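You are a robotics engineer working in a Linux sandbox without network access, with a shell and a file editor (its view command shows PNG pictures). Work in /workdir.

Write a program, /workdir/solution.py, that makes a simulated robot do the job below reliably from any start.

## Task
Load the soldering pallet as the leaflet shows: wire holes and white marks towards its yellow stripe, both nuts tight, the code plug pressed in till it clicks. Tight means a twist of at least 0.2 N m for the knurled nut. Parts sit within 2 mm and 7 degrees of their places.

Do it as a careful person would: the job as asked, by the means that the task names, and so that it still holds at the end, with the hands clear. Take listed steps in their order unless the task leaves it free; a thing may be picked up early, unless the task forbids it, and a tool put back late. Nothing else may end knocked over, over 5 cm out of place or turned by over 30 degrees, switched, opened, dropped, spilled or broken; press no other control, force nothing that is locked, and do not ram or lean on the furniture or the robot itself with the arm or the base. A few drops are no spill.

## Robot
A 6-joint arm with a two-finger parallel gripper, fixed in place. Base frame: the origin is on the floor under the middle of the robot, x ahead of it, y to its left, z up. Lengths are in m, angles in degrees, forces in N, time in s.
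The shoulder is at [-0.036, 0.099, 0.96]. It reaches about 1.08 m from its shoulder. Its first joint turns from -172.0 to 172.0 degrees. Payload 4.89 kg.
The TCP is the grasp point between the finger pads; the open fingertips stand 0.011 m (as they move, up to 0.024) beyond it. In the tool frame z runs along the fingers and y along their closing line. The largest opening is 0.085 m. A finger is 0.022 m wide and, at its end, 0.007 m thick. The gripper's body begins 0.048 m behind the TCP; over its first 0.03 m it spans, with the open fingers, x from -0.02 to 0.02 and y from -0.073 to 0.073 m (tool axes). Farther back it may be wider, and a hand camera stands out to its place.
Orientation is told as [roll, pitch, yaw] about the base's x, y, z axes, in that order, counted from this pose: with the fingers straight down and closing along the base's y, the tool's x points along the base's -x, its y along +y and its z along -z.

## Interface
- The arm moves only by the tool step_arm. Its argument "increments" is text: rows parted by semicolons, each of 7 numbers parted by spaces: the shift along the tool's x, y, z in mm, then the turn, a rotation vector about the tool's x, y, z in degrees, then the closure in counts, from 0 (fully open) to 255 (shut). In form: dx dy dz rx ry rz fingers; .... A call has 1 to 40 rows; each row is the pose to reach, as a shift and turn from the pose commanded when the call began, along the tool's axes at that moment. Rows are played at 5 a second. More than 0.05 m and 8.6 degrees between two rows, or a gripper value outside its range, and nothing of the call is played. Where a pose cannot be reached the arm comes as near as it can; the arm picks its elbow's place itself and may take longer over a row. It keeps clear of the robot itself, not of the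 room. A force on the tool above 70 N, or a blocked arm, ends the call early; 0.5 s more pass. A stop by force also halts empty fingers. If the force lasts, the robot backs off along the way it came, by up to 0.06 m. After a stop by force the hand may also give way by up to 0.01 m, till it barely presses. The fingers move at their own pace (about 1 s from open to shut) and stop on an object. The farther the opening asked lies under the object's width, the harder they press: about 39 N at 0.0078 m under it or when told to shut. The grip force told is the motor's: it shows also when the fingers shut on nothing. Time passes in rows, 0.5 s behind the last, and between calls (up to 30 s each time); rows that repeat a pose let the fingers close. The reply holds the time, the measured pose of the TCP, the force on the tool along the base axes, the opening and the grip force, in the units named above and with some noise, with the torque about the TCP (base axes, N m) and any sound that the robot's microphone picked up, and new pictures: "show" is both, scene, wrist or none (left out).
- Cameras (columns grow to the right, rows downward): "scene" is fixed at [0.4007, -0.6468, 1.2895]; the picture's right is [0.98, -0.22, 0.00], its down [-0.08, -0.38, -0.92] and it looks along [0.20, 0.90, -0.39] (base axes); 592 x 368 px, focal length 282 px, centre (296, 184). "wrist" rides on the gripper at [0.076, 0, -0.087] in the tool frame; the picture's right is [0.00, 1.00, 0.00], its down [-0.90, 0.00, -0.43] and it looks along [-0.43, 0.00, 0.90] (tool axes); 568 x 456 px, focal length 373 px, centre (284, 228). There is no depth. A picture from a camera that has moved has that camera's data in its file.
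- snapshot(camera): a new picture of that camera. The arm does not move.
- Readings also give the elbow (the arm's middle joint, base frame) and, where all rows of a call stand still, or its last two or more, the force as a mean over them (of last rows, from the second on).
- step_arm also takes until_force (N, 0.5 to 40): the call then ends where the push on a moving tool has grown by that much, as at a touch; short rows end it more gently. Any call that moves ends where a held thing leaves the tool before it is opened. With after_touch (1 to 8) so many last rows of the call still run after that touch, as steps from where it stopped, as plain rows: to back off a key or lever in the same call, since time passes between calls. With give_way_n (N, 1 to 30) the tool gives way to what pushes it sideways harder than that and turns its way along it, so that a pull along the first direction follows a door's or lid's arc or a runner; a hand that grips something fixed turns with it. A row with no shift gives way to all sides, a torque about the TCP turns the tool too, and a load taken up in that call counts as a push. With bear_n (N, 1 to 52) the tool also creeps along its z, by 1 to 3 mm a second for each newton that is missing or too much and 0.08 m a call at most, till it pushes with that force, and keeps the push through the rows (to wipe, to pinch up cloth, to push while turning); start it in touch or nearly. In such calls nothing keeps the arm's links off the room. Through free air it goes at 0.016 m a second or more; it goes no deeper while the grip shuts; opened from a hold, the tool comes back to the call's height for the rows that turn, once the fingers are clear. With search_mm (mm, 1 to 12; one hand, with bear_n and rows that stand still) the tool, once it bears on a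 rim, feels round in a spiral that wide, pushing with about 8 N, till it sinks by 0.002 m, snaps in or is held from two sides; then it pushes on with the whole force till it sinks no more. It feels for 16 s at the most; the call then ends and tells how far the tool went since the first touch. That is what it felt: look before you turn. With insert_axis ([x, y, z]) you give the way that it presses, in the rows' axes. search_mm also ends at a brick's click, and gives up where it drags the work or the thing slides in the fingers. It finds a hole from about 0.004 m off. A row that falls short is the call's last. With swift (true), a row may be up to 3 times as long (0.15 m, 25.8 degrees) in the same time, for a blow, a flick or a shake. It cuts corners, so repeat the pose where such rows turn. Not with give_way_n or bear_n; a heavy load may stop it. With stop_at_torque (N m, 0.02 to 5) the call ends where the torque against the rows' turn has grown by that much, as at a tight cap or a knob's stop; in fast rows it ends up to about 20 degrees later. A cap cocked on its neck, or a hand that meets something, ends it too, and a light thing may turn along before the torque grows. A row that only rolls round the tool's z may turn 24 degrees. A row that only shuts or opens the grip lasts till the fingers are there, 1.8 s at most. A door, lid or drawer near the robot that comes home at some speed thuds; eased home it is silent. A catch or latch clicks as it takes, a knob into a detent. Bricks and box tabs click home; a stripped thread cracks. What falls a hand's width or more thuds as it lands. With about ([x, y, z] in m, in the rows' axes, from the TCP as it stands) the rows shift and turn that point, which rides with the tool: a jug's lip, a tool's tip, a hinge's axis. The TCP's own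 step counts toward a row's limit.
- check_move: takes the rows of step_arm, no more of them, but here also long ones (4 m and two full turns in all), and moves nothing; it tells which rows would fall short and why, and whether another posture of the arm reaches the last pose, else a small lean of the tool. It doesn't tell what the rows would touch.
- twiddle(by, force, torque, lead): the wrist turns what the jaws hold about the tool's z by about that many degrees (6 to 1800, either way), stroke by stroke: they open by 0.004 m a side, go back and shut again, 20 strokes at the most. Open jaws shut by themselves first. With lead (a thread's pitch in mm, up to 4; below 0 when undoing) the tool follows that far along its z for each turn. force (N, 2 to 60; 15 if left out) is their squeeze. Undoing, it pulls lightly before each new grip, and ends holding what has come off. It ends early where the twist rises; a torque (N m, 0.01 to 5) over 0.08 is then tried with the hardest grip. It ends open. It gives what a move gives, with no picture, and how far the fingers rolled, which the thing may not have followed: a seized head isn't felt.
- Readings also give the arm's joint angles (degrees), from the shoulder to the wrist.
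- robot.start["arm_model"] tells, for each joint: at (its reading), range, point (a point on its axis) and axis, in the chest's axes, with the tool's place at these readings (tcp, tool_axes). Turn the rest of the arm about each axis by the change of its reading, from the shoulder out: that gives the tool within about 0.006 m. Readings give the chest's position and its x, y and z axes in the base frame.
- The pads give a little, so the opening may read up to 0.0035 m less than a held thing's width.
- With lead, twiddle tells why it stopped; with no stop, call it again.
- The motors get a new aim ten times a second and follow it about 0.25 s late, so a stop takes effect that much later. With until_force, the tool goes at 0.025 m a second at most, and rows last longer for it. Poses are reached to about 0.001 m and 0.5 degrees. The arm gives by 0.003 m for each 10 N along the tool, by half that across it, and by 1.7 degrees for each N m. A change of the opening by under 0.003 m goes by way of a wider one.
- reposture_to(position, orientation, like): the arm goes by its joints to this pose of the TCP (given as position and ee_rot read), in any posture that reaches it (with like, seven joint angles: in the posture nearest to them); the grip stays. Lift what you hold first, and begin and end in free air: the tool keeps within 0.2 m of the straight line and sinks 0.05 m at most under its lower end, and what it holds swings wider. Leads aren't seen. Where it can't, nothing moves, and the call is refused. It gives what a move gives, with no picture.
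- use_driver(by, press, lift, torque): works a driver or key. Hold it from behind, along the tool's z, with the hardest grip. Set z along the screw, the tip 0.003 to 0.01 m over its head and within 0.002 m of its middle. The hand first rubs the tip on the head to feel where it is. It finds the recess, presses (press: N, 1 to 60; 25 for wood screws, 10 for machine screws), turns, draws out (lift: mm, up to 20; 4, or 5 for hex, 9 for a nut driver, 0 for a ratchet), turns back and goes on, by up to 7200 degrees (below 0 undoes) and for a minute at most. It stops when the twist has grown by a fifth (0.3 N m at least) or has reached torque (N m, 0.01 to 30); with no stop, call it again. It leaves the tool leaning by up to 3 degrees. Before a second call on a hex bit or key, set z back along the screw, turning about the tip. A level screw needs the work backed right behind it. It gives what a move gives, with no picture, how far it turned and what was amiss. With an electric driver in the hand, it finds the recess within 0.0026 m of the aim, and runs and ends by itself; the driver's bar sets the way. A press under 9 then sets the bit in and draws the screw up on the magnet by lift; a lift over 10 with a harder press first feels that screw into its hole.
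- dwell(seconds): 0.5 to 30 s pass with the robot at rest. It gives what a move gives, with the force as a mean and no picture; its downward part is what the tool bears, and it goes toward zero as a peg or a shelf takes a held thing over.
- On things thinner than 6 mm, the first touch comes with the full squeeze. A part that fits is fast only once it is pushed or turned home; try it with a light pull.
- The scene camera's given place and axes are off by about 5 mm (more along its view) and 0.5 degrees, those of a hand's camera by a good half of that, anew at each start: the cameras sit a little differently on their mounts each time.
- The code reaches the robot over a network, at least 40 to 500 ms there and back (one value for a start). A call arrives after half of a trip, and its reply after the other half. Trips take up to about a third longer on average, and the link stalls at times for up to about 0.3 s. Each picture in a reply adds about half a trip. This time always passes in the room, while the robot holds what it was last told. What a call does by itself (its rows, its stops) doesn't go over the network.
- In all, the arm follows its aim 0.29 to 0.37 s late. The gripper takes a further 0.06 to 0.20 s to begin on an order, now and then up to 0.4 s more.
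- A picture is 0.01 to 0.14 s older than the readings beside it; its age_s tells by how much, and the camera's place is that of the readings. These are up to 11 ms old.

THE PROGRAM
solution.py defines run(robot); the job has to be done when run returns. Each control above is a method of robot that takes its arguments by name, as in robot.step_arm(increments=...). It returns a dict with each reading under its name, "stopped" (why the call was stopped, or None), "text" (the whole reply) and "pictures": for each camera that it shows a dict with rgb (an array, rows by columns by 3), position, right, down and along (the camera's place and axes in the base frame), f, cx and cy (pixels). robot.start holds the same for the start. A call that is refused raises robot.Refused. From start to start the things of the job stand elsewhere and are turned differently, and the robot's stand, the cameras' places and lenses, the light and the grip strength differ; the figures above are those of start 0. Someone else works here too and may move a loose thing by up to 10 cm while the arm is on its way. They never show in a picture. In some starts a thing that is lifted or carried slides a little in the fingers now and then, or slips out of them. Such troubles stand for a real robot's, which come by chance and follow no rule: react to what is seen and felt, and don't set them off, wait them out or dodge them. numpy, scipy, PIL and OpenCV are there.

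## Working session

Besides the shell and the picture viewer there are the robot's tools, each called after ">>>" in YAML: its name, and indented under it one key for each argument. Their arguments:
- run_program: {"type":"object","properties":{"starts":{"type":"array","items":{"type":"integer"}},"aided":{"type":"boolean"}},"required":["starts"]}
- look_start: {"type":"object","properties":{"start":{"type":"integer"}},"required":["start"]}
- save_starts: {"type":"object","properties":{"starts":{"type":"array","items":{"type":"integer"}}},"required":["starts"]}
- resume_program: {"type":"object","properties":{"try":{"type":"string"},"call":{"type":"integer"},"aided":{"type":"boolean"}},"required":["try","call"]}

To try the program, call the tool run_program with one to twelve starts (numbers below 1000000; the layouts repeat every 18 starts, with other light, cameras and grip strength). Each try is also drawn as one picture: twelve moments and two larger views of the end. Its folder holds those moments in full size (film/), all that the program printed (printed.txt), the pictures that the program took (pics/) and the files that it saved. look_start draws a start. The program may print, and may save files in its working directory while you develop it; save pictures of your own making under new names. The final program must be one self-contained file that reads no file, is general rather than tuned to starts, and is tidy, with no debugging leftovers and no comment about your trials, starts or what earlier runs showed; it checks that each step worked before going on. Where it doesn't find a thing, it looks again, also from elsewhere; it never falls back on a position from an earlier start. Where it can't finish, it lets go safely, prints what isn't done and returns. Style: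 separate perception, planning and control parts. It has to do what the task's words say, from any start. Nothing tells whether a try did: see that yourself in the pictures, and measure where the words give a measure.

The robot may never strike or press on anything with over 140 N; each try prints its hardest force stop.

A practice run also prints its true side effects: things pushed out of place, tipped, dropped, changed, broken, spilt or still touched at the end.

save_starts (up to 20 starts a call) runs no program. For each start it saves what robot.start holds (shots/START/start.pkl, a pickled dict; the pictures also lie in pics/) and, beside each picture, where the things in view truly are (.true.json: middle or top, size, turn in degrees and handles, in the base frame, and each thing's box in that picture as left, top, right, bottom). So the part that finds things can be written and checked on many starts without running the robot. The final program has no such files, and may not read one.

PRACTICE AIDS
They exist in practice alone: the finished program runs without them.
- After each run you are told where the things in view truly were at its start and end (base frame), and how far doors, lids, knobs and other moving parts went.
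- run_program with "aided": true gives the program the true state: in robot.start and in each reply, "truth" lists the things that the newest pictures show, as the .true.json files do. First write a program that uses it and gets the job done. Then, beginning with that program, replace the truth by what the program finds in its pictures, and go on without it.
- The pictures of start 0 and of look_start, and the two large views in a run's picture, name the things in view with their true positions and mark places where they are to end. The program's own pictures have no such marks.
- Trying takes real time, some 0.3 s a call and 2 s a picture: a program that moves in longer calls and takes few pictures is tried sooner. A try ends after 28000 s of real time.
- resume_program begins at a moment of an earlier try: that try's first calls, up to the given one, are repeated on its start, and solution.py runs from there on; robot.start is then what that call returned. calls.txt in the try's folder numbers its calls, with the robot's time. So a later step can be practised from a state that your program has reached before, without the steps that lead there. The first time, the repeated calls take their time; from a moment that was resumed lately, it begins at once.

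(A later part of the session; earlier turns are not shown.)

```bash
cd /workdir && grep -v "KEY stopped in row" runs/012_start1/printed.txt | cut -c1-230; grep -v "KEY stopped in row" runs/012_start15/printed.txt | cut -c1-230 | head -62
```

```text
start 1 {'k': 1, 'force': 25}
    53   pallet moved (0.0 1.7 0.0) [-0.0 -0.0 -0.1]
    53 stock v1-8 bar:1.47 board:1.69 board:1.69 board:1.61 nut:1.52 nut:1.39 terminal:1.84 terminal:1.74 terminal:1.69 relay:1.59 relay:1.55 relay:1.53 plug:1.59 missing []
    69 identify code plug v[14, 15, 16] lead 0.38 e0.78 a0.84 at (90.4 -118.4 16.2) tilt 0  true:(0.4 0.4 -0.8) tilt 0/0 yaw -131.0/-13.2
    69  pick D c0.3 w15 tip(-0.0 0.0 17.1) tilt 0>0 play 7/4
    94  lifted gap 14.9 grip 21
    98  in hand v18 e0.64 a0.95 moved (-4.2 0.0 10.7) [0.0 -30.6 0.0] gap 14.9  true:(3.9 -3.4 -12.6) tilt 1/31 yaw 169.0/-44.9
   103  in hand v19 e0.50 a0.99 moved (-0.1 -0.0 0.2) [-0.0 0.0 -0.0] gap 14.9  true:(-1.8 1.3 -12.5) tilt 30/0 yaw 173.0/-44.9
   107  over off(0.6 0.1 13.5) [-0.1 0.0 0.0] F[-0.1, -0.1, -0.3] gap 14.9
   112   shut grip 20.1 off(-0.6 0.4 -2.3) [-0.1 0.0 0.0] F[-0.2, -0.1, 0.1] gap 14.9
   130   bear (8,) off(-1.4 0.5 -11.5) [-0.4 0.6 0.4] F[0.3, -1.0, 7.4] gap 14.9 None the tool went since the first touch: [0.0002, 0.0003, -0.0089]
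   132   bear (14,) off(-1.4 0.3 -11.7) [-0.6 0.8 0.9] F[-0.5, -0.3, 12.8] gap 14.9 None 
   133   bear (20,) off(-1.5 0.3 -11.6) [-0.7 0.9 0.9] F[-1.9, -0.2, 19.2] gap 14.9 None 
   135   bear (28,) off(-1.5 0.2 -11.7) [-0.9 0.9 0.9] F[-3.1, 0.4, 26.6] gap 14.9 None 
   137   bear (36,) off(-1.5 0.3 -11.8) [-0.9 0.9 0.8] F[-4.8, 0.8, 34.5] gap 14.9 None 
   139   bear (46,) off(-1.5 0.2 -11.8) [-1.2 0.9 0.8] F[-7.6, 0.8, 44.4] gap 14.9 None 
   140   eased off(-1.5 0.4 -11.7) [-0.6 0.6 0.9] F[-1.6, -2.6, 14.2] gap 14.9
   142   pulled off(-1.4 0.4 -11.6) [-0.4 0.7 1.0] F[0.7, -1.0, 11.7] gap 14.9
   144  in hand v20 e0.57 a0.91 moved (0.6 0.1 -2.3) [0.1 39.2 0.0] gap 14.9  true:(0.0 0.7 -13.3) tilt 65/40 yaw -166.0/-44.0
   144  let go off(-8.3 -6.7 -5.5) [-28.7 28.1 1.0] F[-1.8, -0.2, 18.2] gap 14.9
   150  NOT in place code plug v[21] e0.50 a0.71 w1.00 (1.3 0.1 -0.0) [0.0 -0.0 0.0]  true:(-2.0 3.8 -1.8) tilt 89/0 yaw -135.0/-90.0
   166 identify code plug v[22, 23, 24] lead 0.28 e0.66 a0.82 at (39.6 -125.2 27.2) tilt 90  true:(-0.5 0.7 0.2) tilt 89/90 yaw -135.0/-134.9
   166  pick A90 c7.9 w15 tip(-2.0 0.0 22.4) tilt 0>0 play 7/7
   194  lifted gap 14.8 grip 20
   197  in hand v26 e0.45 a0.76 moved (0.0 0.0 0.7) [0.0 0.0 0.0] gap 14.8  true:(-0.7 1.1 -1.1) tilt 89/90 yaw -151.0/3.2
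   205   touch  F[0.4, 0.0, -0.6] gap 14.8 short 7.9 
   206  let go  F[0.8, 0.6, 0.5] gap 14.8
   224 identify code plug v[27, 28, 29] lead 0.29 e0.77 a0.76 at (39.4 -230.0 22.2) tilt 90  true:(-0.6 0.9 0.2) tilt 90/90 yaw -150.0/-150.8
   224  pick D c3.9 w15 tip(-4.6 0.0 22.4) tilt 60>30 play 7/2
   252  lifted gap 14.6 grip 20
   258  in hand v31 e0.56 a0.50 moved (0.4 0.1 0.7) [0.0 -0.0 -0.0] gap 14.6  true:(-0.1 -0.3 -1.5) tilt 0/0 yaw -122.0/-0.2
   263  in hand v32 e0.59 a0.45 moved (-0.0 0.0 -0.0) [0.0 0.0 -0.0] gap 14.6  true:(0.6 -0.2 -0.5) tilt 0/0 yaw -122.0/-0.2
   267  over off(0.2 -0.7 14.0) [-0.1 -0.2 -0.2] F[-0.4, 0.4, -0.2] gap 14.6
   270   touch off(0.2 -0.3 6.1) [0.0 -0.1 -0.1] F[-0.7, -0.2, -1.6] gap 14.6 short 9.1 
   271   shut grip 20.1 off(0.2 -0.2 6.1) [0.0 -0.1 -0.1] F[-0.4, -0.1, -2.6] gap 14.6
   280   KEY heard snap
   280   bear (8,) off(0.5 2.3 -2.7) [0.7 0.3 0.8] F[-0.4, 0.2, 7.0] gap 15.1 stopped in row the tool went since the first touch: [0.0014, -0.0008, -0.0071] | heard: snap
   282   bear (14,) off(-0.1 3.7 -3.8) [1.7 0.4 0.7] F[-2.9, 0.5, 10.8] gap 14.8 None 
   284   bear (20,) off(-0.2 4.2 -5.1) [1.9 0.3 0.8] F[-2.2, 0.4, 17.7] gap 14.8 None 
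   285   bear (28,) off(-0.2 4.3 -5.1) [2.2 0.3 0.8] F[-3.2, -0.1, 26.7] gap 14.8 None 
   287   bear (36,) off(-0.2 4.4 -5.0) [2.4 0.3 0.8] F[-4.2, -0.5, 34.7] gap 14.8 None 
   289   bear (46,) off(-0.2 4.5 -5.1) [2.6 0.3 0.8] F[-5.6, -0.9, 44.5] gap 14.8 None 
   290   eased off(-0.2 4.2 -5.1) [1.9 0.4 0.8] F[-2.8, 3.9, 19.5] gap 14.8
   291   pulled off(-0.2 4.3 -5.1) [1.8 0.4 0.8] F[-2.0, 4.1, 16.9] gap 14.8
   294  in hand v33 e0.54 a0.00 moved (-8.3 -0.0 0.8) [-0.1 9.1 0.0] gap 14.8  true:(9.2 -0.1 -2.3) tilt 6/7 yaw -115.0/0.9
   294  let go off(-0.2 9.1 -1.3) [-7.3 0.4 0.8] F[-3.8, 1.5, 19.3] gap 14.8
   300  NOT in place code plug v[34] e0.79 a0.95 w0.87 (-0.3 2.4 0.0) [0.0 -0.0 4.0]  true:(-1.0 -0.2 -1.8) tilt 3/0 yaw -115.0/-90.0
   319 identify code plug v[35, 36, 37] lead 0.37 e0.85 a0.95 at (38.9 -121.8 25.7) tilt 1  true:(-0.1 0.1 -1.3) tilt 3/1 yaw -115.0/-88.0
   335  in place code plug v[38, 39, 40] e0.92 a0.95 w0.67 (-0.4 -0.4 1.6) [-1.7 -0.8 -5.9]  true:(-1.1 -0.0 -1.8) tilt 3/0 yaw -115.0/-90.0
   352 identify screw terminal v[41, 42, 43] lead 0.31 e0.91 a0.93 at (-113.8 289.4 15.3) tilt 25  true:(0.0 0.3 -0.7) tilt 25/25 yaw -49.0/-49.7
   352  pick A0 c1.0 w23 tip(0.0 0.9 4.9) tilt 20>15 play 7/7
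   378  lifted gap 22.8 grip 23
   386  in hand v45 e0.88 a0.94 moved (-0.1 -0.0 -0.4) [-0.0 0.0 -0.0] gap 22.8  true:(-0.3 -0.2 0.6) tilt 0/0 yaw 150.0/150.0
   393   touch  F[-0.2, -0.1, -0.2] gap 22.8 short 8.3 
   394  let go  F[0.0, -0.4, 1.4] gap 22.8
   412 identify screw terminal v[46, 47, 48] lead 0.30 e0.88 a0.94 at (-149.7 -119.6 10.9) tilt 0  true:(0.1 0.3 -0.1) tilt 0/0 yaw 150.0/150.2
   412  pick D c1.3 w12 tip(0.0 0.0 8.3) tilt 0>0 play 7/4
   438  lifted gap 12.3 grip 19
   444  in hand v50 e0.77 a0.94 moved (-0.0 0.0 -0.9) [0.0 0.0 0.0] gap 12.3  true:(-0.2 -0.4 -0.1) tilt 0/0 yaw -90.0/-90.3
   449  in hand v51 e0.82 a0.91 moved (-0.0 0.1 0.1) [0.0 0.0 0.0] gap 12.3  true:(0.2 0.5 -0.5) tilt 0/0 yaw -90.0/-90.3
   453  over off(-0.8 -0.3 8.5) [-0.0 0.5 0.1] F[0.5, 0.6, 0.1] gap 12.3
   456   touch off(-0.4 -0.2 -0.2) [-0.0 0.5 0.1] F[-0.1, -0.6, 0.6] gap 12.3 short 2.8 
   456  let go off(-0.4 -0.2 -0.2) [-0.0 0.5 0.1] F[-0.1, -0.6, 0.6] gap 12.3
   461  in place screw terminal v[52] e0.80 a0.97 w0.92 (-0.3 -0.1 0.0) [0.0 0.0 -0.0]  true:(-0.2 -0.1 -0.0) tilt 0/0 yaw -90.0/-90.0
   474  in place screw terminal v[53, 54, 55] e0.93 a0.86 w0.81 (-0.6 0.4 -0.0) [2.3 0.5 0.2]  true:(-0.1 -0.0 -0.0) tilt 0/0 yaw -90.0/-89.9
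   490 identify clamp bar v[56, 57, 58] lead 0.32 e0.80 a0.29 at (-3.8 -308.2 8.5) tilt 90  true:(0.3 -0.2 -0.5) tilt 90/90 yaw -8.0/-7.7
   490  pick A50 c5.5 w12 tip(0.0 3.3 6.0) tilt 0>40 play 7/2
   516  lifted gap 12.5 grip 19
   520  in hand v60 e0.91 a0.34 moved (-0.0 0.0 0.9) [0.1 -1.6 0.0] gap 12.5  true:(0.7 -0.7 -1.0) tilt 50/50 yaw 0.0/1.1
   528   touch  F[-0.8, -0.1, 1.2] gap 12.5 short 6.4 
   529  let go  F[-0.6, -0.5, -0.2] gap 12.5
   555 identify clamp bar v[61, 62, 63] lead 0.35 e0.88 a0.66 at (-50.0 -243.0 20.6) tilt 0  true:(0.1 -0.0 -0.4) tilt 0/0 yaw -1.0/-0.9
   555  pick D c1.0 w18 tip(0.0 0.0 3.2) tilt 0>0 play 7/4
   578  lifted gap 18.0 grip 22
   582  in hand v65 e1.00 a0.37 moved (0.0 -0.0 -0.1) [-0.0 -0.1 0.0] gap 18.0  true:(-0.2 -0.3 -0.7) tilt 0/0 yaw 90.0/90.1
   586  in hand v66 e1.00 a0.64 moved (-0.0 -0.0 0.1) [-0.0 0.2 0.0] gap 18.0  true:(0.3 -0.4 -0.8) tilt 0/0 yaw 90.0/90.1
   589  over off(-0.4 0.8 19.7) [0.2 0.3 -0.0] F[-0.6, -0.2, -2.3] gap 18.0
   593   touch off(-0.8 1.0 7.4) [0.1 -0.2 -0.1] F[-2.2, -3.1, -0.3] gap 18.0 short 10.5 
   597   bear (10,) off(-0.7 0.7 -2.4) [0.4 0.1 -0.1] F[-2.0, -2.0, 5.0] gap 18.0 stopped in row the tool went since the first touch: [-0.0003, -0.0003, -0.0097]
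   598  let go off(-0.7 0.7 -2.0) [0.2 0.1 -0.1] F[-2.0, 0.2, -0.3] gap 18.0
   603  NOT in place clamp bar v[67] e0.93 a1.00 w0.79 (2.1 0.5 -0.0) [-0.0 0.0 -0.1]  true:(-1.0 -1.0 1.6) tilt 0/0 yaw 90.0/-89.9
   618 identify clamp bar v[68, 69, 70] lead 0.41 e0.89 a0.64 at (-4.4 0.6 36.7) tilt 0  true:(-0.4 -0.4 -0.3) tilt 0/0 yaw 90.0/90.1
   638  in place clamp bar v[71, 72, 73] e0.82 a0.62 w0.89 (-1.3 -0.0 -1.1) [-3.0 -0.1 -0.0]  true:(-1.1 -1.0 1.6) tilt 0/0 yaw 90.0/-90.0
   654 identify knurled nut v[74, 75, 76] lead 0.45 e0.87 a0.68 at (-172.6 -284.2 10.9) tilt 53  true:(0.3 -0.2 -0.1) tilt 55/53 yaw 144.0/115.7
   654  pick D c1.5 w26 tip(-0.0 0.0 6.0) tilt 53>0 play 7/4
   681  lifted gap 25.3 grip 20
   689  in hand v78 e0.73 a0.92 moved (0.0 -0.0 0.2) [-0.0 0.0 0.0] gap 25.3  true:(0.2 0.3 -0.4) tilt 2/0 yaw -91.0/44.5
   692  in hand v79 e0.73 a0.92 moved (0.0 0.0 -0.2) [-0.0 0.0 0.0] gap 25.3  true:(0.2 0.1 -0.9) tilt 2/0 yaw -91.0/44.5
   696  over off(0.3 0.1 8.8) [-0.1 0.1 -0.0] F[0.5, -0.6, 0.1] gap 25.3
   698   touch off(0.5 -0.3 5.6) [-0.1 0.1 -0.0] F[-0.2, -0.2, -2.2] gap 25.3 short 8.6 
   708   bear (8,) off(2.0 -1.6 1.7) [0.3 0.4 0.1] F[-1.1, 0.4, 7.3] gap 25.3 stopped in row the tool went since the first touch: [-0.0013, -0.0014, -0.004]
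   711    truth [('bar', 0.385, 0.771, 90.0, 0), ('nut', 0.509, 0.793, -90.0, 0)]
   733   STOP the grip shut on nothing [-0.0, -0.0, 0.2]
   733   twiddle 1080 z 75.7 off(1.1 0.2 0.7) [0.5 0.4 9.8] F[-0.0, -0.0, 0.2] gap 0.0 the grip shut on nothing fingers rolled: 170.0 | strokes: 2
   734    truth [('bar', 0.385, 0.771, 90.0, 0)]
   734  let go off(1.1 0.2 0.7) [0.5 0.4 9.8] F[0.2, -0.2, -0.2] gap 0.0
   740  NOT in place knurled nut v[82] e0.12 a-1.00 w0.96 (0.4 0.8 -0.0) [-0.0 0.0 -2.6]  true:(32.9 -3.0 24.9) tilt 180/0 yaw 111.0/-90.0
   753 identify knurled nut v[83, 84, 85] lead 0.46 e0.86 a0.87 at (-38.2 127.2 26.3) tilt 180  true:(-0.3 0.2 0.3) tilt 180/180 yaw 111.0/64.6
   753  pick A90 c11.0 w26 tip(0.4 0.0 8.1) tilt 30>60 play 7/7
   777  lifted gap 26.2 grip 20
   783  in hand v87 e0.86 a0.76 moved (-0.7 0.0 0.4) [-0.0 0.0 0.0] gap 26.2  true:(-0.5 0.3 -0.7) tilt 90/90 yaw 150.0/104.7
   791   touch  F[-0.6, 0.3, 0.2] gap 26.2 short 7.4 
   792  let go  F[0.3, -0.3, -0.9] gap 26.2
   811 identify knurled nut v[88, 89, 90] lead 0.30 e0.73 a0.60 at (-113.3 -218.2 27.5) tilt 90  true:(0.6 -0.2 -0.5) tilt 90/90 yaw 150.0/-29.7
   811  pick A15 c1.6 w26 tip(-4.7 0.0 11.1) tilt 22>52 play 7/7
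   835  lifted gap 25.4 grip 20
   841  in hand v92 e0.87 a0.83 moved (-0.2 0.0 0.2) [-0.0 -0.0 0.0] gap 25.4  true:(0.5 -0.4 -0.6) tilt 15/15 yaw -162.0/150.1
   848   touch  F[-0.5, 0.1, 0.5] gap 25.4 short 7.9 
   849  let go  F[-0.8, 0.2, -0.1] gap 25.4
   873 identify knurled nut v[93, 94, 95] lead 0.39 e0.85 a0.85 at (-110.1 -219.8 21.0) tilt 0  true:(-0.2 0.2 -0.0) tilt 0/0 yaw -164.0/-40.7
   873  pick D c0.2 w26 tip(-0.0 0.0 4.6) tilt 0>0 play 7/4
   895  lifted gap 25.5 grip 20
   899  in hand v97 e0.83 a0.89 moved (-0.0 -0.0 0.5) [0.0 0.0 -0.0] gap 25.5  true:(0.1 -0.1 -1.2) tilt 1/0 yaw -83.0/90.3
   903  in hand v98 e0.87 a0.88 moved (-0.0 -0.0 -0.1) [0.0 0.0 -0.0] gap 25.5  true:(0.2 -0.1 -0.7) tilt 1/0 yaw -83.0/90.3
   906  over off(-0.8 -0.5 10.6) [0.0 0.3 -0.2] F[-0.1, -0.5, -0.8] gap 25.5
   908   touch off(0.1 -1.0 5.4) [-0.1 0.2 -0.2] F[-0.5, -0.3, -2.4] gap 26.0 short 8.5 
   919   bear (8,) off(-4.5 -0.8 -6.2) [-0.3 0.0 -3.4] F[-1.7, -0.9, 6.9] gap 25.1 stopped in row the tool went since the first touch: [0.0003, 0.0046, -0.0112]
   922    truth [('bar', 0.386, 0.771, 90.0, 0), ('nut', 0.509, 0.793, -82.0, 0)]
   987   twiddle 1080 z 66.9 off(1.0 -1.5 -6.9) [0.3 0.6 176.6] F[0.0, -0.1, -0.2] gap 38.0 None fingers rolled: 1080.0 | strokes: 7
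CAP
cpu 148 s, 100 views, clock 987
start 15 {'k': 15, 'force': 35}
    44   pallet moved (-2.3 -0.8 0.0) [-0.0 0.0 0.0]
    44 stock v1-8 bar:1.76 board:1.73 board:1.68 board:1.68 nut:1.78 nut:1.22 terminal:1.92 terminal:1.74 terminal:1.59 relay:1.68 relay:1.41 relay:1.30 plug:1.64 missing []
    57 identify board v[14, 15, 16] lead 0.37 e0.89 a0.99 at (-107.0 -117.4 11.3) tilt 170  true:(0.0 0.6 -0.7) tilt 170/170 yaw 101.0/101.2
    57  pick A70 c6.5 w64 tip(-0.1 0.0 -3.9) tilt 54>50 play 4/7
    86  lifted gap 63.6 grip 26
    95  in hand v18 e0.56 a0.96 moved (0.6 0.0 0.6) [0.1 -1.1 -0.5] gap 63.6  true:(0.8 -0.2 -0.2) tilt 70/69 yaw 15.0/14.2
   102   touch  F[0.1, 0.7, 1.2] gap 63.6 short 7.6 
   104  let go  F[0.4, -0.2, 0.6] gap 63.6
   121 identify board v[19, 20, 21] lead 0.02 NONE
Setback: the board is not where it was thought to be.
   144 stock v23-26 bar:1.76 board:1.68 board:1.68 nut:1.78 nut:1.22 terminal:1.92 terminal:1.74 terminal:1.59 relay:1.68 relay:1.41 relay:1.30 plug:1.64 missing ['board']
   161 identify board v[27, 28, 29] lead 0.20 e0.95 a0.65 at (-127.0 3.7 13.4) tilt 0  true:(0.0 -0.4 -0.6) tilt 0/0 yaw 100.0/99.9
   161  pick D c1.0 w46 tip(0.0 0.0 -4.3) tilt 0>0 play 7/4
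   187  lifted gap 45.9 grip 26
   194  in hand v31 e0.94 a0.86 moved (0.1 -0.1 2.6) [-0.1 -0.0 0.0] gap 45.9  true:(-0.2 0.0 -0.4) tilt 0/0 yaw -90.0/-89.8
   197  in hand v32 e0.94 a0.85 moved (0.1 -0.0 -0.2) [-0.0 0.1 -0.0] gap 45.9  true:(-0.3 -0.3 0.3) tilt 0/0 yaw -90.0/-89.8
   201  over off(-0.3 0.4 12.1) [-0.1 0.0 -0.4] F[0.6, 0.3, 0.1] gap 45.9
   204   touch off(-0.3 0.3 -0.0) [-0.1 0.0 -0.3] F[-0.7, -0.4, -0.4] gap 45.9 short 3.0 
   204  let go off(-0.3 0.3 -0.0) [-0.1 0.0 -0.3] F[-0.7, -0.4, -0.4] gap 45.9
   210  in place board v[33] e0.96 a0.82 w0.99 (-0.3 0.0 0.0) [0.0 0.0 -0.2]  true:(0.0 -0.1 -0.2) tilt 0/0 yaw -90.0/-90.0
   226 identify board v[34, 35, 36] lead 0.19 e0.96 a0.82 at (-140.6 82.3 13.3) tilt 0  true:(0.4 0.2 -0.7) tilt 0/0 yaw -80.0/-80.2
   226  pick D c0.9 w46 tip(0.0 0.0 -4.3) tilt 0>0 play 7/4
   250  lifted gap 46.1 grip 26
   253  in hand v38 e0.95 a0.85 moved (0.1 -0.1 -0.8) [-0.2 -0.6 0.1] gap 46.1  true:(-0.3 0.0 -0.4) tilt 1/0 yaw -90.0/-89.8
   257  in hand v39 e0.94 a0.86 moved (0.1 0.0 -0.2) [-0.2 0.1 -0.0] gap 46.1  true:(-0.5 -0.4 -0.0) tilt 1/1 yaw -90.0/-89.7
   260  over off(-1.0 -0.6 11.0) [0.1 0.1 -0.2] F[-0.3, 0.7, -0.5] gap 46.1
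   264   touch off(-0.4 0.1 -0.3) [0.1 -0.1 -0.1] F[0.0, -3.0, 0.0] gap 46.1 short 2.8 
   264  let go off(-0.4 0.1 -0.3) [0.1 -0.1 -0.1] F[0.0, -3.0, 0.0] gap 46.1
   268  in place board v[40] e0.98 a0.85 w0.99 (-0.2 0.1 0.0) [0.0 0.0 0.1]  true:(0.0 -0.1 -0.2) tilt 0/0 yaw -90.0/-90.0
   305 stock v41-50 bar:1.76 nut:1.78 nut:1.22 terminal:1.92 terminal:1.74 terminal:1.59 relay:1.68 relay:1.41 relay:1.30 plug:1.64 board:1.09 missing []
   326 identify board v[51, 52, 53] lead 0.00 NONE
Setback: the board is not where it was thought to be.
   350   recheck knurled nut [57, 58] None
   350 stock v55-58 bar:1.76 nut:1.78 terminal:1.92 terminal:1.74 terminal:1.59 relay:1.68 relay:1.41 relay:1.30 plug:1.64 nut:1.74 missing ['board']
   390   recheck board case [60, 61] None
   390 stock v59-68 bar:1.76 nut:1.78 terminal:1.92 terminal:1.74 terminal:1.59 relay:1.68 relay:1.41 relay:1.30 plug:1.64 nut:1.74 board:1.61 missing []
   406 identify board v[69, 70, 71] lead 0.19 e0.97 a0.78 at (-48.4 234.7 8.5) tilt 0  true:(-0.3 -0.3 -0.5) tilt 0/0 yaw 15.0/15.4
   406  pick A0 c3.3 w64 tip(0.0 0.0 0.6) tilt 0>0 play 7/7
Setback: the fingers didn't close on the board as they should.
   456   recheck code plug [76, 75, 77, 74] None
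   456 stock v74-77 bar:1.76 nut:1.78 terminal:1.92 terminal:1.74 terminal:1.59 relay:1.68 relay:1.41 relay:1.30 nut:1.74 board:0.00 plug:1.42 missing []
   472 identify board v[78, 79, 80] lead 0.20 e0.96 a0.79 at (-48.1 234.2 8.4) tilt 0  true:(-0.1 0.1 -0.6) tilt 0/0 yaw 15.0/15.4
   472  pick A0 c3.4 w64 tip(0.0 0.0 0.6) tilt 0>0 play 7/7
Setback: the fingers didn't close on the board as they should.
   521 stock v83-86 bar:1.76 nut:1.78 terminal:1.92 terminal:1.74 terminal:1.59 relay:1.68 relay:1.41 relay:1.30 nut:1.74 board:0.00 plug:1.42 missing []
   536 identify board v[87, 88, 89] lead 0.21 e0.96 a0.85 at (-48.2 234.5 8.4) tilt 0  true:(-0.2 0.4 -0.6) tilt 0/0 yaw 15.0/15.0
   536  pick A0 c3.4 w64 tip(0.0 0.0 0.6) tilt 0>0 play 7/7
Setback: the fingers didn't close on the board as they should.
   589 stock v92-95 bar:1.76 nut:1.78 terminal:1.92 terminal:1.74 terminal:1.59 relay:1.68 relay:1.41 relay:1.30 nut:1.74 board:0.00 plug:1.42 missing []
   604 identify board v[96, 97, 98] lead 0.20 e0.94 a0.75 at (-48.0 233.3 8.4) tilt 0  true:(0.1 0.2 -0.6) tilt 0/0 yaw 15.0/15.0
   604  pick A0 c3.5 w64 tip(0.0 0.0 0.6) tilt 0>0 play 7/7
Setback: the fingers didn't close on the board as they should.
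   657 stock v101-104 bar:1.76 nut:1.78 terminal:1.92 terminal:1.74 terminal:1.59 relay:1.68 relay:1.41 relay:1.30 nut:1.74 board:0.00 plug:1.42 missing []
   671 identify board v[105, 106, 107] lead 0.21 e0.92 a0.80 at (-47.7 233.1 8.1) tilt 0  true:(0.3 0.1 -0.9) tilt 0/0 yaw 15.0/15.2
   671  pick A0 c3.9 w64 tip(0.0 0.0 1.0) tilt 0>0 play 7/7
Setback: the fingers didn't close on the board as they should.
   724 stock v110-113 bar:1.76 nut:1.78 terminal:1.92 terminal:1.74 terminal:1.59 relay:1.68 relay:1.41 relay:1.30 nut:1.74 board:0.00 plug:1.42 missing []
   739 identify board v[114, 115, 116] lead 0.22 e0.96 a0.85 at (-47.2 232.2 8.4) tilt 0  true:(-0.2 0.1 -0.6) tilt 0/0 yaw 15.0/14.7
   739  pick A0 c3.5 w64 tip(0.0 0.0 0.6) tilt 0>0 play 7/7
Setback: the fingers didn't close on the board as they should.
Not done: a screw terminal is not in its place; a screw terminal is not in its place; a screw terminal is not in its place; a relay is not in its place; a relay is not in its place; a relay is not in its place; a board is not in i
```

```bash
cd /workdir && ls && wc -l dev/src/*.py && free -m
```

```text
data
dev
pics
runs
shots
solution.py
start0
view
   100 dev/src/00_head.py
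   212 dev/src/10_shapes.py
   107 dev/src/12_things.py
    51 dev/src/15_hand.py
   174 dev/src/20_view.py
   243 dev/src/25_fit.py
   169 dev/src/30_survey.py
   150 dev/src/35_scene.py
   194 dev/src/40_kin.py
   279 dev/src/50_grip.py
    90 dev/src/60_arm.py
   259 dev/src/70_skills.py
   259 dev/src/80_job.py
  2287 total
               total        used        free      shared  buff/cache   available
Mem:            3987         293        3790          13          54        3693
Swap:              0           0           0
```

```bash
cd /workdir && cat dev/src/00_head.py dev/src/10_shapes.py dev/src/12_things.py
```

```text
"""Loads the soldering pallet: terminals, relays, boards, clamp bar, nuts and code plug.

The file has five parts: geometry and the shapes of the things, perception, planning,
control, and the job that ties them together. Lengths are in metres unless a name or a
comment says millimetres, angles are in degrees, and a pose is a 4 x 4 matrix.
"""
from contextlib import suppress
from dataclasses import dataclass, field
from functools import cached_property, lru_cache, partial
from itertools import islice, product

import cv2
import numpy as np
from scipy import ndimage
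from scipy.linalg import block_diag
from scipy.spatial.transform import Rotation

# ======================================================================================
# Geometry
# ======================================================================================

MM = 0.001
X, Y, Z = np.eye(3)


def unit(v):
    v = np.asarray(v, float)
    return v / np.maximum(np.linalg.norm(v, axis=-1, keepdims=True), 1e-12)


def pose(rotation=np.eye(3), position=(0.0, 0.0, 0.0)):
    """One pose, or a stack of them."""
    rotation, position = np.asarray(rotation, float), np.asarray(position, float)
    result = np.zeros(np.broadcast_shapes(rotation.shape[:-2], position.shape[:-1]) + (4, 4))
    result[..., :3, :3], result[..., :3, 3], result[..., 3, 3] = rotation, position, 1.0
    return result


def inverse(T):
    back = np.swapaxes(T[..., :3, :3], -1, -2)
    return pose(back, -(back @ T[..., :3, 3:])[..., 0])


def apply(T, points):
    """Points (n, 3) under one pose or a stack of poses; a single point under one pose."""
    points = np.asarray(points, float)
    if points.ndim == 1:
        return T[..., :3, :3] @ points + T[..., :3, 3]
    return points @ np.swapaxes(T[..., :3, :3], -1, -2) + T[..., None, :3, 3]


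def turn(axis, degrees):
    """Rotation matrix about an axis; a stack of them for several angles."""
    return Rotation.from_rotvec(np.radians(degrees)[..., None] * unit(axis)).as_matrix()


def turn_onto(a, b):
    """The smallest rotation that takes direction a to direction b."""
    axis = np.cross(a, b)
    if np.linalg.norm(axis) < 1e-9:
        axis = np.cross(a, X if abs(unit(a)[0]) < 0.9 else Y)
    return turn(axis, angle(a, b))


def shifted(T, by):
    return pose(T[..., :3, :3], T[..., :3, 3] + by)


def angle(a, b):
    return np.degrees(np.arccos(np.clip(np.sum(unit(a) * unit(b), axis=-1), -1, 1)))


def turn_between(A, B):
    trace = np.sum(A[..., :3, :3] * B[..., :3, :3], axis=(-1, -2))
    return np.degrees(np.arccos(np.clip((trace - 1) / 2, -1, 1)))


def distance(A, B):
    return np.linalg.norm(A[..., :3, 3] - B[..., :3, 3], axis=-1)


def blend(A, B, share):
    """The poses that lie so far along the straight way from A to B."""
    share = np.asarray(share, float)[..., None]
    spin = Rotation.from_matrix(B[:3, :3] @ A[:3, :3].T).as_rotvec()
    return pose(Rotation.from_rotvec(share * spin).as_matrix() @ A[:3, :3],
                A[:3, 3] + share * (B[:3, 3] - A[:3, 3]))


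def nudged(T, change):
    """T shifted by change[:3] and turned about its own origin by change[3:] (radians)."""
    return pose(Rotation.from_rotvec(change[..., 3:]).as_matrix() @ T[..., :3, :3],
                T[..., :3, 3] + change[..., :3])


def looking(heading, slant):
    """The direction that leans by `slant` from straight down, towards that heading."""
    return turn(Z, float(heading)) @ turn(Y, -float(slant)) @ -Z


# ---- Solids --------------------------------------------------------------------------

@dataclass
class Prism:
    """A convex solid: an outline (counter-clockwise) drawn out along the z of its frame."""
    outline: np.ndarray
    low: float
    high: float
    paint: str
    frame: np.ndarray

    @property
    def flat(self):
        """Whether this is only a painted patch."""
        return self.high - self.low < 0.2 * MM

    def ring(self, z):
        return apply(self.frame, np.c_[self.outline, np.full(len(self.outline), z)])

    def faces(self):
        """Corners and outward normal of the top, the bottom and the sides."""
        top, bottom, up = self.ring(self.high), self.ring(self.low), self.frame[:3, 2]
        faces = [(top, up), (bottom[::-1], -up)]
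        for i in range(len(top)):
            faces.append((np.array([bottom[i - 1], bottom[i], top[i], top[i - 1]]),
                          unit(np.cross(top[i] - top[i - 1], up))))
        return faces

    @cached_property
    def planes(self):
        normals = np.array([normal for _, normal in self.faces()])
        return normals, np.array([corners[0] @ normal for corners, normal in self.faces()])

    @cached_property
    def corners(self):
        return np.vstack([self.ring(self.low), self.ring(self.high)])

    @cached_property
    def sphere(self):
        centre = self.corners.mean(axis=0)
        return centre, np.linalg.norm(self.corners - centre, axis=1).max()

    def depth(self, points):
        """How far points lie inside the solid; below zero outside."""
        normals, offsets = self.planes
        return (offsets - points @ normals.T).min(axis=-1)

    def blocks(self, points, eye):
        """Whether the solid stands between each point and the eye."""
        normals, offsets = self.planes
        room, rate = offsets - 0.15 * MM - points @ normals.T, (eye - points) @ normals.T
        share = room / np.where(np.abs(rate) < 1e-12, 1e-12, rate)
        enter = np.where(rate < 0, share, 0.0).max(axis=-1)
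        return enter < np.where(rate > 0, share, 1.0).min(axis=-1)


def block(xs, ys, zs, paint, frame=pose()):
    """A box, from its extents in millimetres."""
    outline = np.array([(xs[0], ys[0]), (xs[1], ys[0]), (xs[1], ys[1]), (xs[0], ys[1])])
    return Prism(outline * MM, zs[0] * MM, zs[1] * MM, paint, frame)


def disc(x, y, diameter, zs, paint, frame=pose()):
    """A cylinder, from its measures in millimetres."""
    around = np.linspace(0, 2 * np.pi, 24 if diameter > 10 else 12, endpoint=False)
    outline = np.c_[np.cos(around), np.sin(around)] * diameter / 2 + (x, y)
    return Prism(outline * MM, zs[0] * MM, zs[1] * MM, paint, frame)


def coat(z, layer=1):
    """The extent of a patch of paint on a face at that height."""
    return z - 0.02, z + 0.05 * layer


FRONT = pose(turn(X, 90.0))     # for patches on a -y face: x, then z, then -y
UNDER = pose(turn(X, 180.0))    # for patches on an underside: x, then -y, then -z


@dataclass
class Spots:
    """Small pieces of a surface."""
    points: np.ndarray
    normals: np.ndarray
    areas: np.ndarray
    paints: np.ndarray


@dataclass
class Edges:
    """Points on edges, with the normals of the two faces that meet there."""
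    points: np.ndarray
    tangents: np.ndarray
    normals: np.ndarray
    paints: np.ndarray


class Shape:
    """What a kind of thing looks like, and the ways that it can lie."""

    def __init__(self, name, prisms, spacing, rests=(Z,), round_=False, two_way=False):
        self.name, self.prisms, self.spacing = name, prisms, spacing * MM
        self.rests, self.round = np.array(rests, float), round_
        self.twins = pose(turn(Z, np.arange(0.0, 360, 15 if round_ else 180 if two_way else 360)))
        self.solids = [prism for prism in prisms if not prism.flat]
        self.bulk = self.solids[0]
        self.corners = np.vstack([solid.corners for solid in self.solids])
        self.low, self.high = self.corners.min(axis=0), self.corners.max(axis=0)
        self.middle = (self.low + self.high) / 2
        self.radius = np.linalg.norm(self.corners - self.middle, axis=1).max()

    def _bare(self, points, owner):
        bare = np.ones(len(points), bool)
        for prism in self.prisms:
            if prism is not owner:
                bare &= prism.depth(points) < 0
        return bare

    @cached_property
    def spots(self):
        found = []
        for prism in self.prisms:
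            for corners, normal in prism.faces()[:1 if prism.flat else None]:
                points, area = face_grid(corners, normal, self.spacing)
                for point in points[self._bare(points + 0.01 * MM * normal, prism)]:
                    found.append((point, normal, area, prism.paint))
        return Spots(*map(np.array, zip(*found)))

    @cached_property
    def edges(self):
        found = []
        for prism in self.prisms:
            top, bottom, faces = prism.ring(prism.high), prism.ring(prism.low), prism.faces()
            up, sides = faces[0][1], [normal for _, normal in faces[2:]]
            lines = []
            for i, side in enumerate(sides):
                lines.append((top[i - 1], top[i], up, up if prism.flat else side))
                if not prism.flat:
                    lines.append((bottom[i], bottom[i - 1], -up, side))
                    lines.append((top[i - 1], bottom[i - 1], side, sides[i - 1]))
            for a, b, first, second in lines:
                count = max(1, round(np.linalg.norm(b - a) / self.spacing))
                points = a + (b - a) * ((np.arange(count) + 0.5) / count)[:, None]
                outside = points + 0.01 * MM * (first + second)
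                for point in points[self._bare(outside, prism)]:
                    found.append((point, unit(b - a), (first, second), prism.paint))
        return Edges(*map(np.array, zip(*found)))

    def turn_between(self, A, B):
        """How differently two poses are turned, as far as that shows."""
        if self.round:
            return angle(A[:3, 2], B[:3, 2])
        return min(turn_between(A @ twin, B) for twin in self.twins)

    def hides(self, points, eye):
        """Whether points in the shape's frame are hidden from the eye by the shape."""
        hidden = np.zeros(len(points), bool)
        rays = unit(points - eye)
        for solid in self.solids:
            centre, radius = solid.sphere
            near = (rays @ (centre - eye)) ** 2 > (centre - eye) @ (centre - eye) - radius ** 2
            if near.any():
                hidden[near] |= solid.blocks(points[near], eye)
        return hidden


@dataclass(eq=False)
class Thing:
    """A shape at a place."""
    shape: Shape
    pose: np.ndarray
    merit: float = 0.0

    @property
    def centre(self):
        return apply(self.pose, self.shape.middle)

    @property
    def corners(self):
        return apply(self.pose, self.shape.corners)

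    def hides(self, points, eye):
        back = inverse(self.pose)
        return self.shape.hides(apply(back, points), apply(back, eye))

    def lies_on(self, other):
        """Whether this thing is in the way of lifting the other."""
        spots = other.shape.spots
        hidden = self.hides(apply(other.pose, spots.points), other.centre + 5 * Z)
        upward = np.maximum(spots.normals @ other.pose[2, :3], 0) * spots.areas
        return self is not other and upward @ hidden > 25 * MM ** 2

    def depth(self, points):
        """How far points lie inside the thing; below zero outside."""
        local = apply(inverse(self.pose), points)
        return np.max([solid.depth(local) for solid in self.shape.solids], axis=0)


def face_grid(corners, normal, spacing):
    """Evenly spread points on a convex face, and the area that each stands for."""
    along = unit(corners[1] - corners[0])
    axes = np.array([along, np.cross(normal, along)])
    flat = (corners - corners[0]) @ axes.T
    steps = []
    for low, high in zip(flat.min(axis=0), flat.max(axis=0)):
        count = max(1 if len(corners) == 4 else 2, round((high - low) / spacing))
        steps.append(low + (high - low) * (np.arange(count) + 0.5) / count)
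    grid = np.array(list(product(*steps)))
    outline = (flat / MM).astype(np.float32)
    grid = grid[[cv2.pointPolygonTest(outline, tuple(point / MM), False) >= 0 for point in grid]]
    return corners[0] + grid @ axes, cv2.contourArea(outline) * MM ** 2 / len(grid)


# ---- The things, in millimetres; each part is drawn the way it goes into the pallet -------

TABLE = 0.74    # height of the table top, in metres
STATIONS = (-72, 0, 72)
STUDS = ((-124, -5), (124, -5))
SOCKET = (122, 38)
BOX_RESTS = (Z, X, -X, Y, -Y, -Z)

PALLET = Shape("pallet", [
    block((-142, 142), (-52, 52), (8, 20), "brown"),
    block((-142, 142), (-52, 52), (0, 8), "grey"),
    block((-95.1, 95.1), (-48.6, -41.4), coat(20), "gold"),
    disc(*SOCKET, 16, coat(20), "red"), disc(*SOCKET, 8.4, coat(20, 2), "hole"),
    *[block((x - 7.2, x + 7.2), (0.5, 3.5), coat(20), "white") for x in STATIONS],
    *[disc(x + dx, y, 6.3, (20, 31), "metal")
      for x, dx, y in product(STATIONS, (-18.5, 18.5), (-27.5, 27.5))],
    *[disc(x + side * 18.5, side * 27.5, 3, (31, 40), "pin")
      for x, side in product(STATIONS, (-1, 1))],
    *[disc(*stud, 12, (20, 32.8), "metal") for stud in STUDS],
    *[disc(*stud, 5.6, (32.8, 52), "metal") for stud in STUDS]], spacing=5)

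TERMINAL = Shape("screw terminal", [
    block((-11.35, 11.35), (-6, 6), (0, 16.6), "green"),
    *[block((x - 2.5, x + 2.5), (6.5, 13.5), coat(6), "bore", FRONT) for x in (-7.6, 0, 7.6)],
    *[disc(x, 0, 5.5, coat(0), "bore", UNDER) for x in (-7.6, 0, 7.6)],
    *[block((x - 0.5, x + 0.5), (-0.5, 0.5), (16.6, 22), "pin") for x in (-7.6, 0, 7.6)]],
    spacing=2, rests=BOX_RESTS)

RELAY = Shape("relay", [
    block((-7.6, 7.6), (-9.4, 9.4), (0, 16.8), "blue"),
    block((-7.8, 7.8), (-9.7, -3.45), (8.9, 17.1), "white"),
    block((-6.85, 6.85), (-3.5, 8.6), coat(16.8), "black"),
    *[block((x - 0.5, x + 0.5), (y - 0.5, y + 0.5), (16.8, 22), "pin")
      for x, y in ((-6, 7.1), (6, 7.1), (-6, -5.1), (6, -5.1), (0, -7.1))]],
    spacing=2, rests=BOX_RESTS)

BOARD_HOLES = ((-18.5, -27.5, 6.5, 3.3), (18.5, 27.5, 6.5, 3.3), *[
    (x, y, 5, 2.2) for x, y in ((-7.6, -21), (0, -21), (7.6, -21), (-6, 21.95), (6, 21.95),
                                (-6, 9.75), (6, 9.75), (0, 7.75))])
BOARD = Shape("board", [
    block((-23.1, 23.1), (-32.1, 32.1), (0, 1.6), "green"),
    block((-11.15, 17.2), (-31, -28.05), coat(1.6), "gold"),
    *[disc(x, y, ring, coat(1.6), "gold") for x, y, ring, _ in BOARD_HOLES],
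    *[disc(x, y, hole, coat(1.6, 2), "hole") for x, y, _, hole in BOARD_HOLES],
    *[disc(x, -y, hole, coat(0), "hole", UNDER) for x, y, _, hole in BOARD_HOLES]],
    spacing=3, rests=(Z, -Z))

BAR = Shape("clamp bar", [
    block((-136, 136), (-9, 9), (2, 12), "metal"),
    *[block((x - 17, x + 17), (-8, 8), (0, 2), "red") for x in STATIONS],
    *[disc(x, 0, 7, coat(12), "hole") for x in (-124, 124)],
    *[disc(x, 0, 7, coat(-2), "hole", UNDER) for x in (-124, 124)]],
    spacing=4, rests=(Z, Y, -Y, -Z), two_way=True)

NUT = Shape("knurled nut", [
    disc(0, 0, 26, (4.8, 12.7), "gold"), disc(0, 0, 13.7, (0, 4.8), "gold"),
    disc(0, 0, 6.7, coat(12.7), "hole"), disc(0, 0, 7.4, coat(0), "hole", UNDER)],
    spacing=2, rests=(Z, X, -Z), round_=True)

PLUG = Shape("code plug", [disc(0, 0, 14.7, (11.5, 33.3), "red"), disc(0, 0, 5.8, (0, 11.5), "shank")],
             spacing=2, rests=(Z, X, -Z), round_=True)

LEAFLET = Shape("leaflet", [
    block((-210, 210), (0, 4), (0, 328), "sheet", pose(turn(X, -36.0))),
    block((-250, 250), (-45, -1), coat(0), "table"),
    *[block(xs, (0, 70), coat(0), "table") for xs in ((-250, -211), (211, 250))]], spacing=10)

FURNISHINGS = (
    Shape("clamp parts block", [block((-50, 50), (-145, 145), (0, 15), "grey")], 8, two_way=True),
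    Shape("flat parts block", [block((-50, 50), (-95, 95), (0, 8), "grey")], 8, two_way=True),
    Shape("board rest", [block((-110, 110), (-38, 38), (0, 4), "rest"),
                         *[block((x + dx - 3, x + dx + 3), (-38, 38), (4, 13), "rest")
                           for x, dx in product((-80, 0, 80), (-12, 12))]], 6, two_way=True),
    Shape("plug carton", [block((-32, 32), (-20, 20), (0, 16), "white"),
                          block((-32, 32), (8.3, 20), coat(16), "green")], 4),
    Shape("board case", [block((-37.5, 37), (-26, 26), (0, 17), "black"),
                         block((-30.5, 30.5), (-17.5, 17.5), coat(17), "gold"),
                         block((-21, 22), (-15, 0), coat(17, 2), "white")], 4))


@dataclass(frozen=True)
class Place:
    """Where a part goes in the pallet, and how far above that it first meets something."""
    shape: Shape
    position: tuple
    entry: float

    def on(self, pallet):
        return pallet.pose @ pose(position=np.array(self.position) * MM)

    def takes(self, T, pallet):
        """Whether a part at that pose is in this place; a nut or the plug need not be fast yet."""
        x, y, z = (inverse(self.on(pallet)) @ T)[:3, 3]
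        highest = self.entry - 0.5 * MM if self.shape.round else 2 * MM
        return (np.hypot(x, y) < 2 * MM and -3 * MM < z < highest
                and self.shape.turn_between(T, self.on(pallet)) < (10 if self.shape.round else 6))


TERMINAL_PLACES = tuple(Place(TERMINAL, (x, -21, 14), 6 * MM) for x in STATIONS)
RELAY_PLACES = tuple(Place(RELAY, (x, 15, 14), 6 * MM) for x in STATIONS)
BOARD_PLACES = tuple(Place(BOARD, (x, 0, 31), 9 * MM) for x in STATIONS)
BAR_PLACE = Place(BAR, (0, -5, 32.6), 17.4 * MM)
NUT_PLACES = tuple(Place(NUT, (*stud, 44.6), 7.4 * MM) for stud in STUDS)
PLUG_PLACE = Place(PLUG, (*SOCKET, 8.5), 11.5 * MM)
PLACES = (*TERMINAL_PLACES, *RELAY_PLACES, *BOARD_PLACES, BAR_PLACE, *NUT_PLACES, PLUG_PLACE)
```

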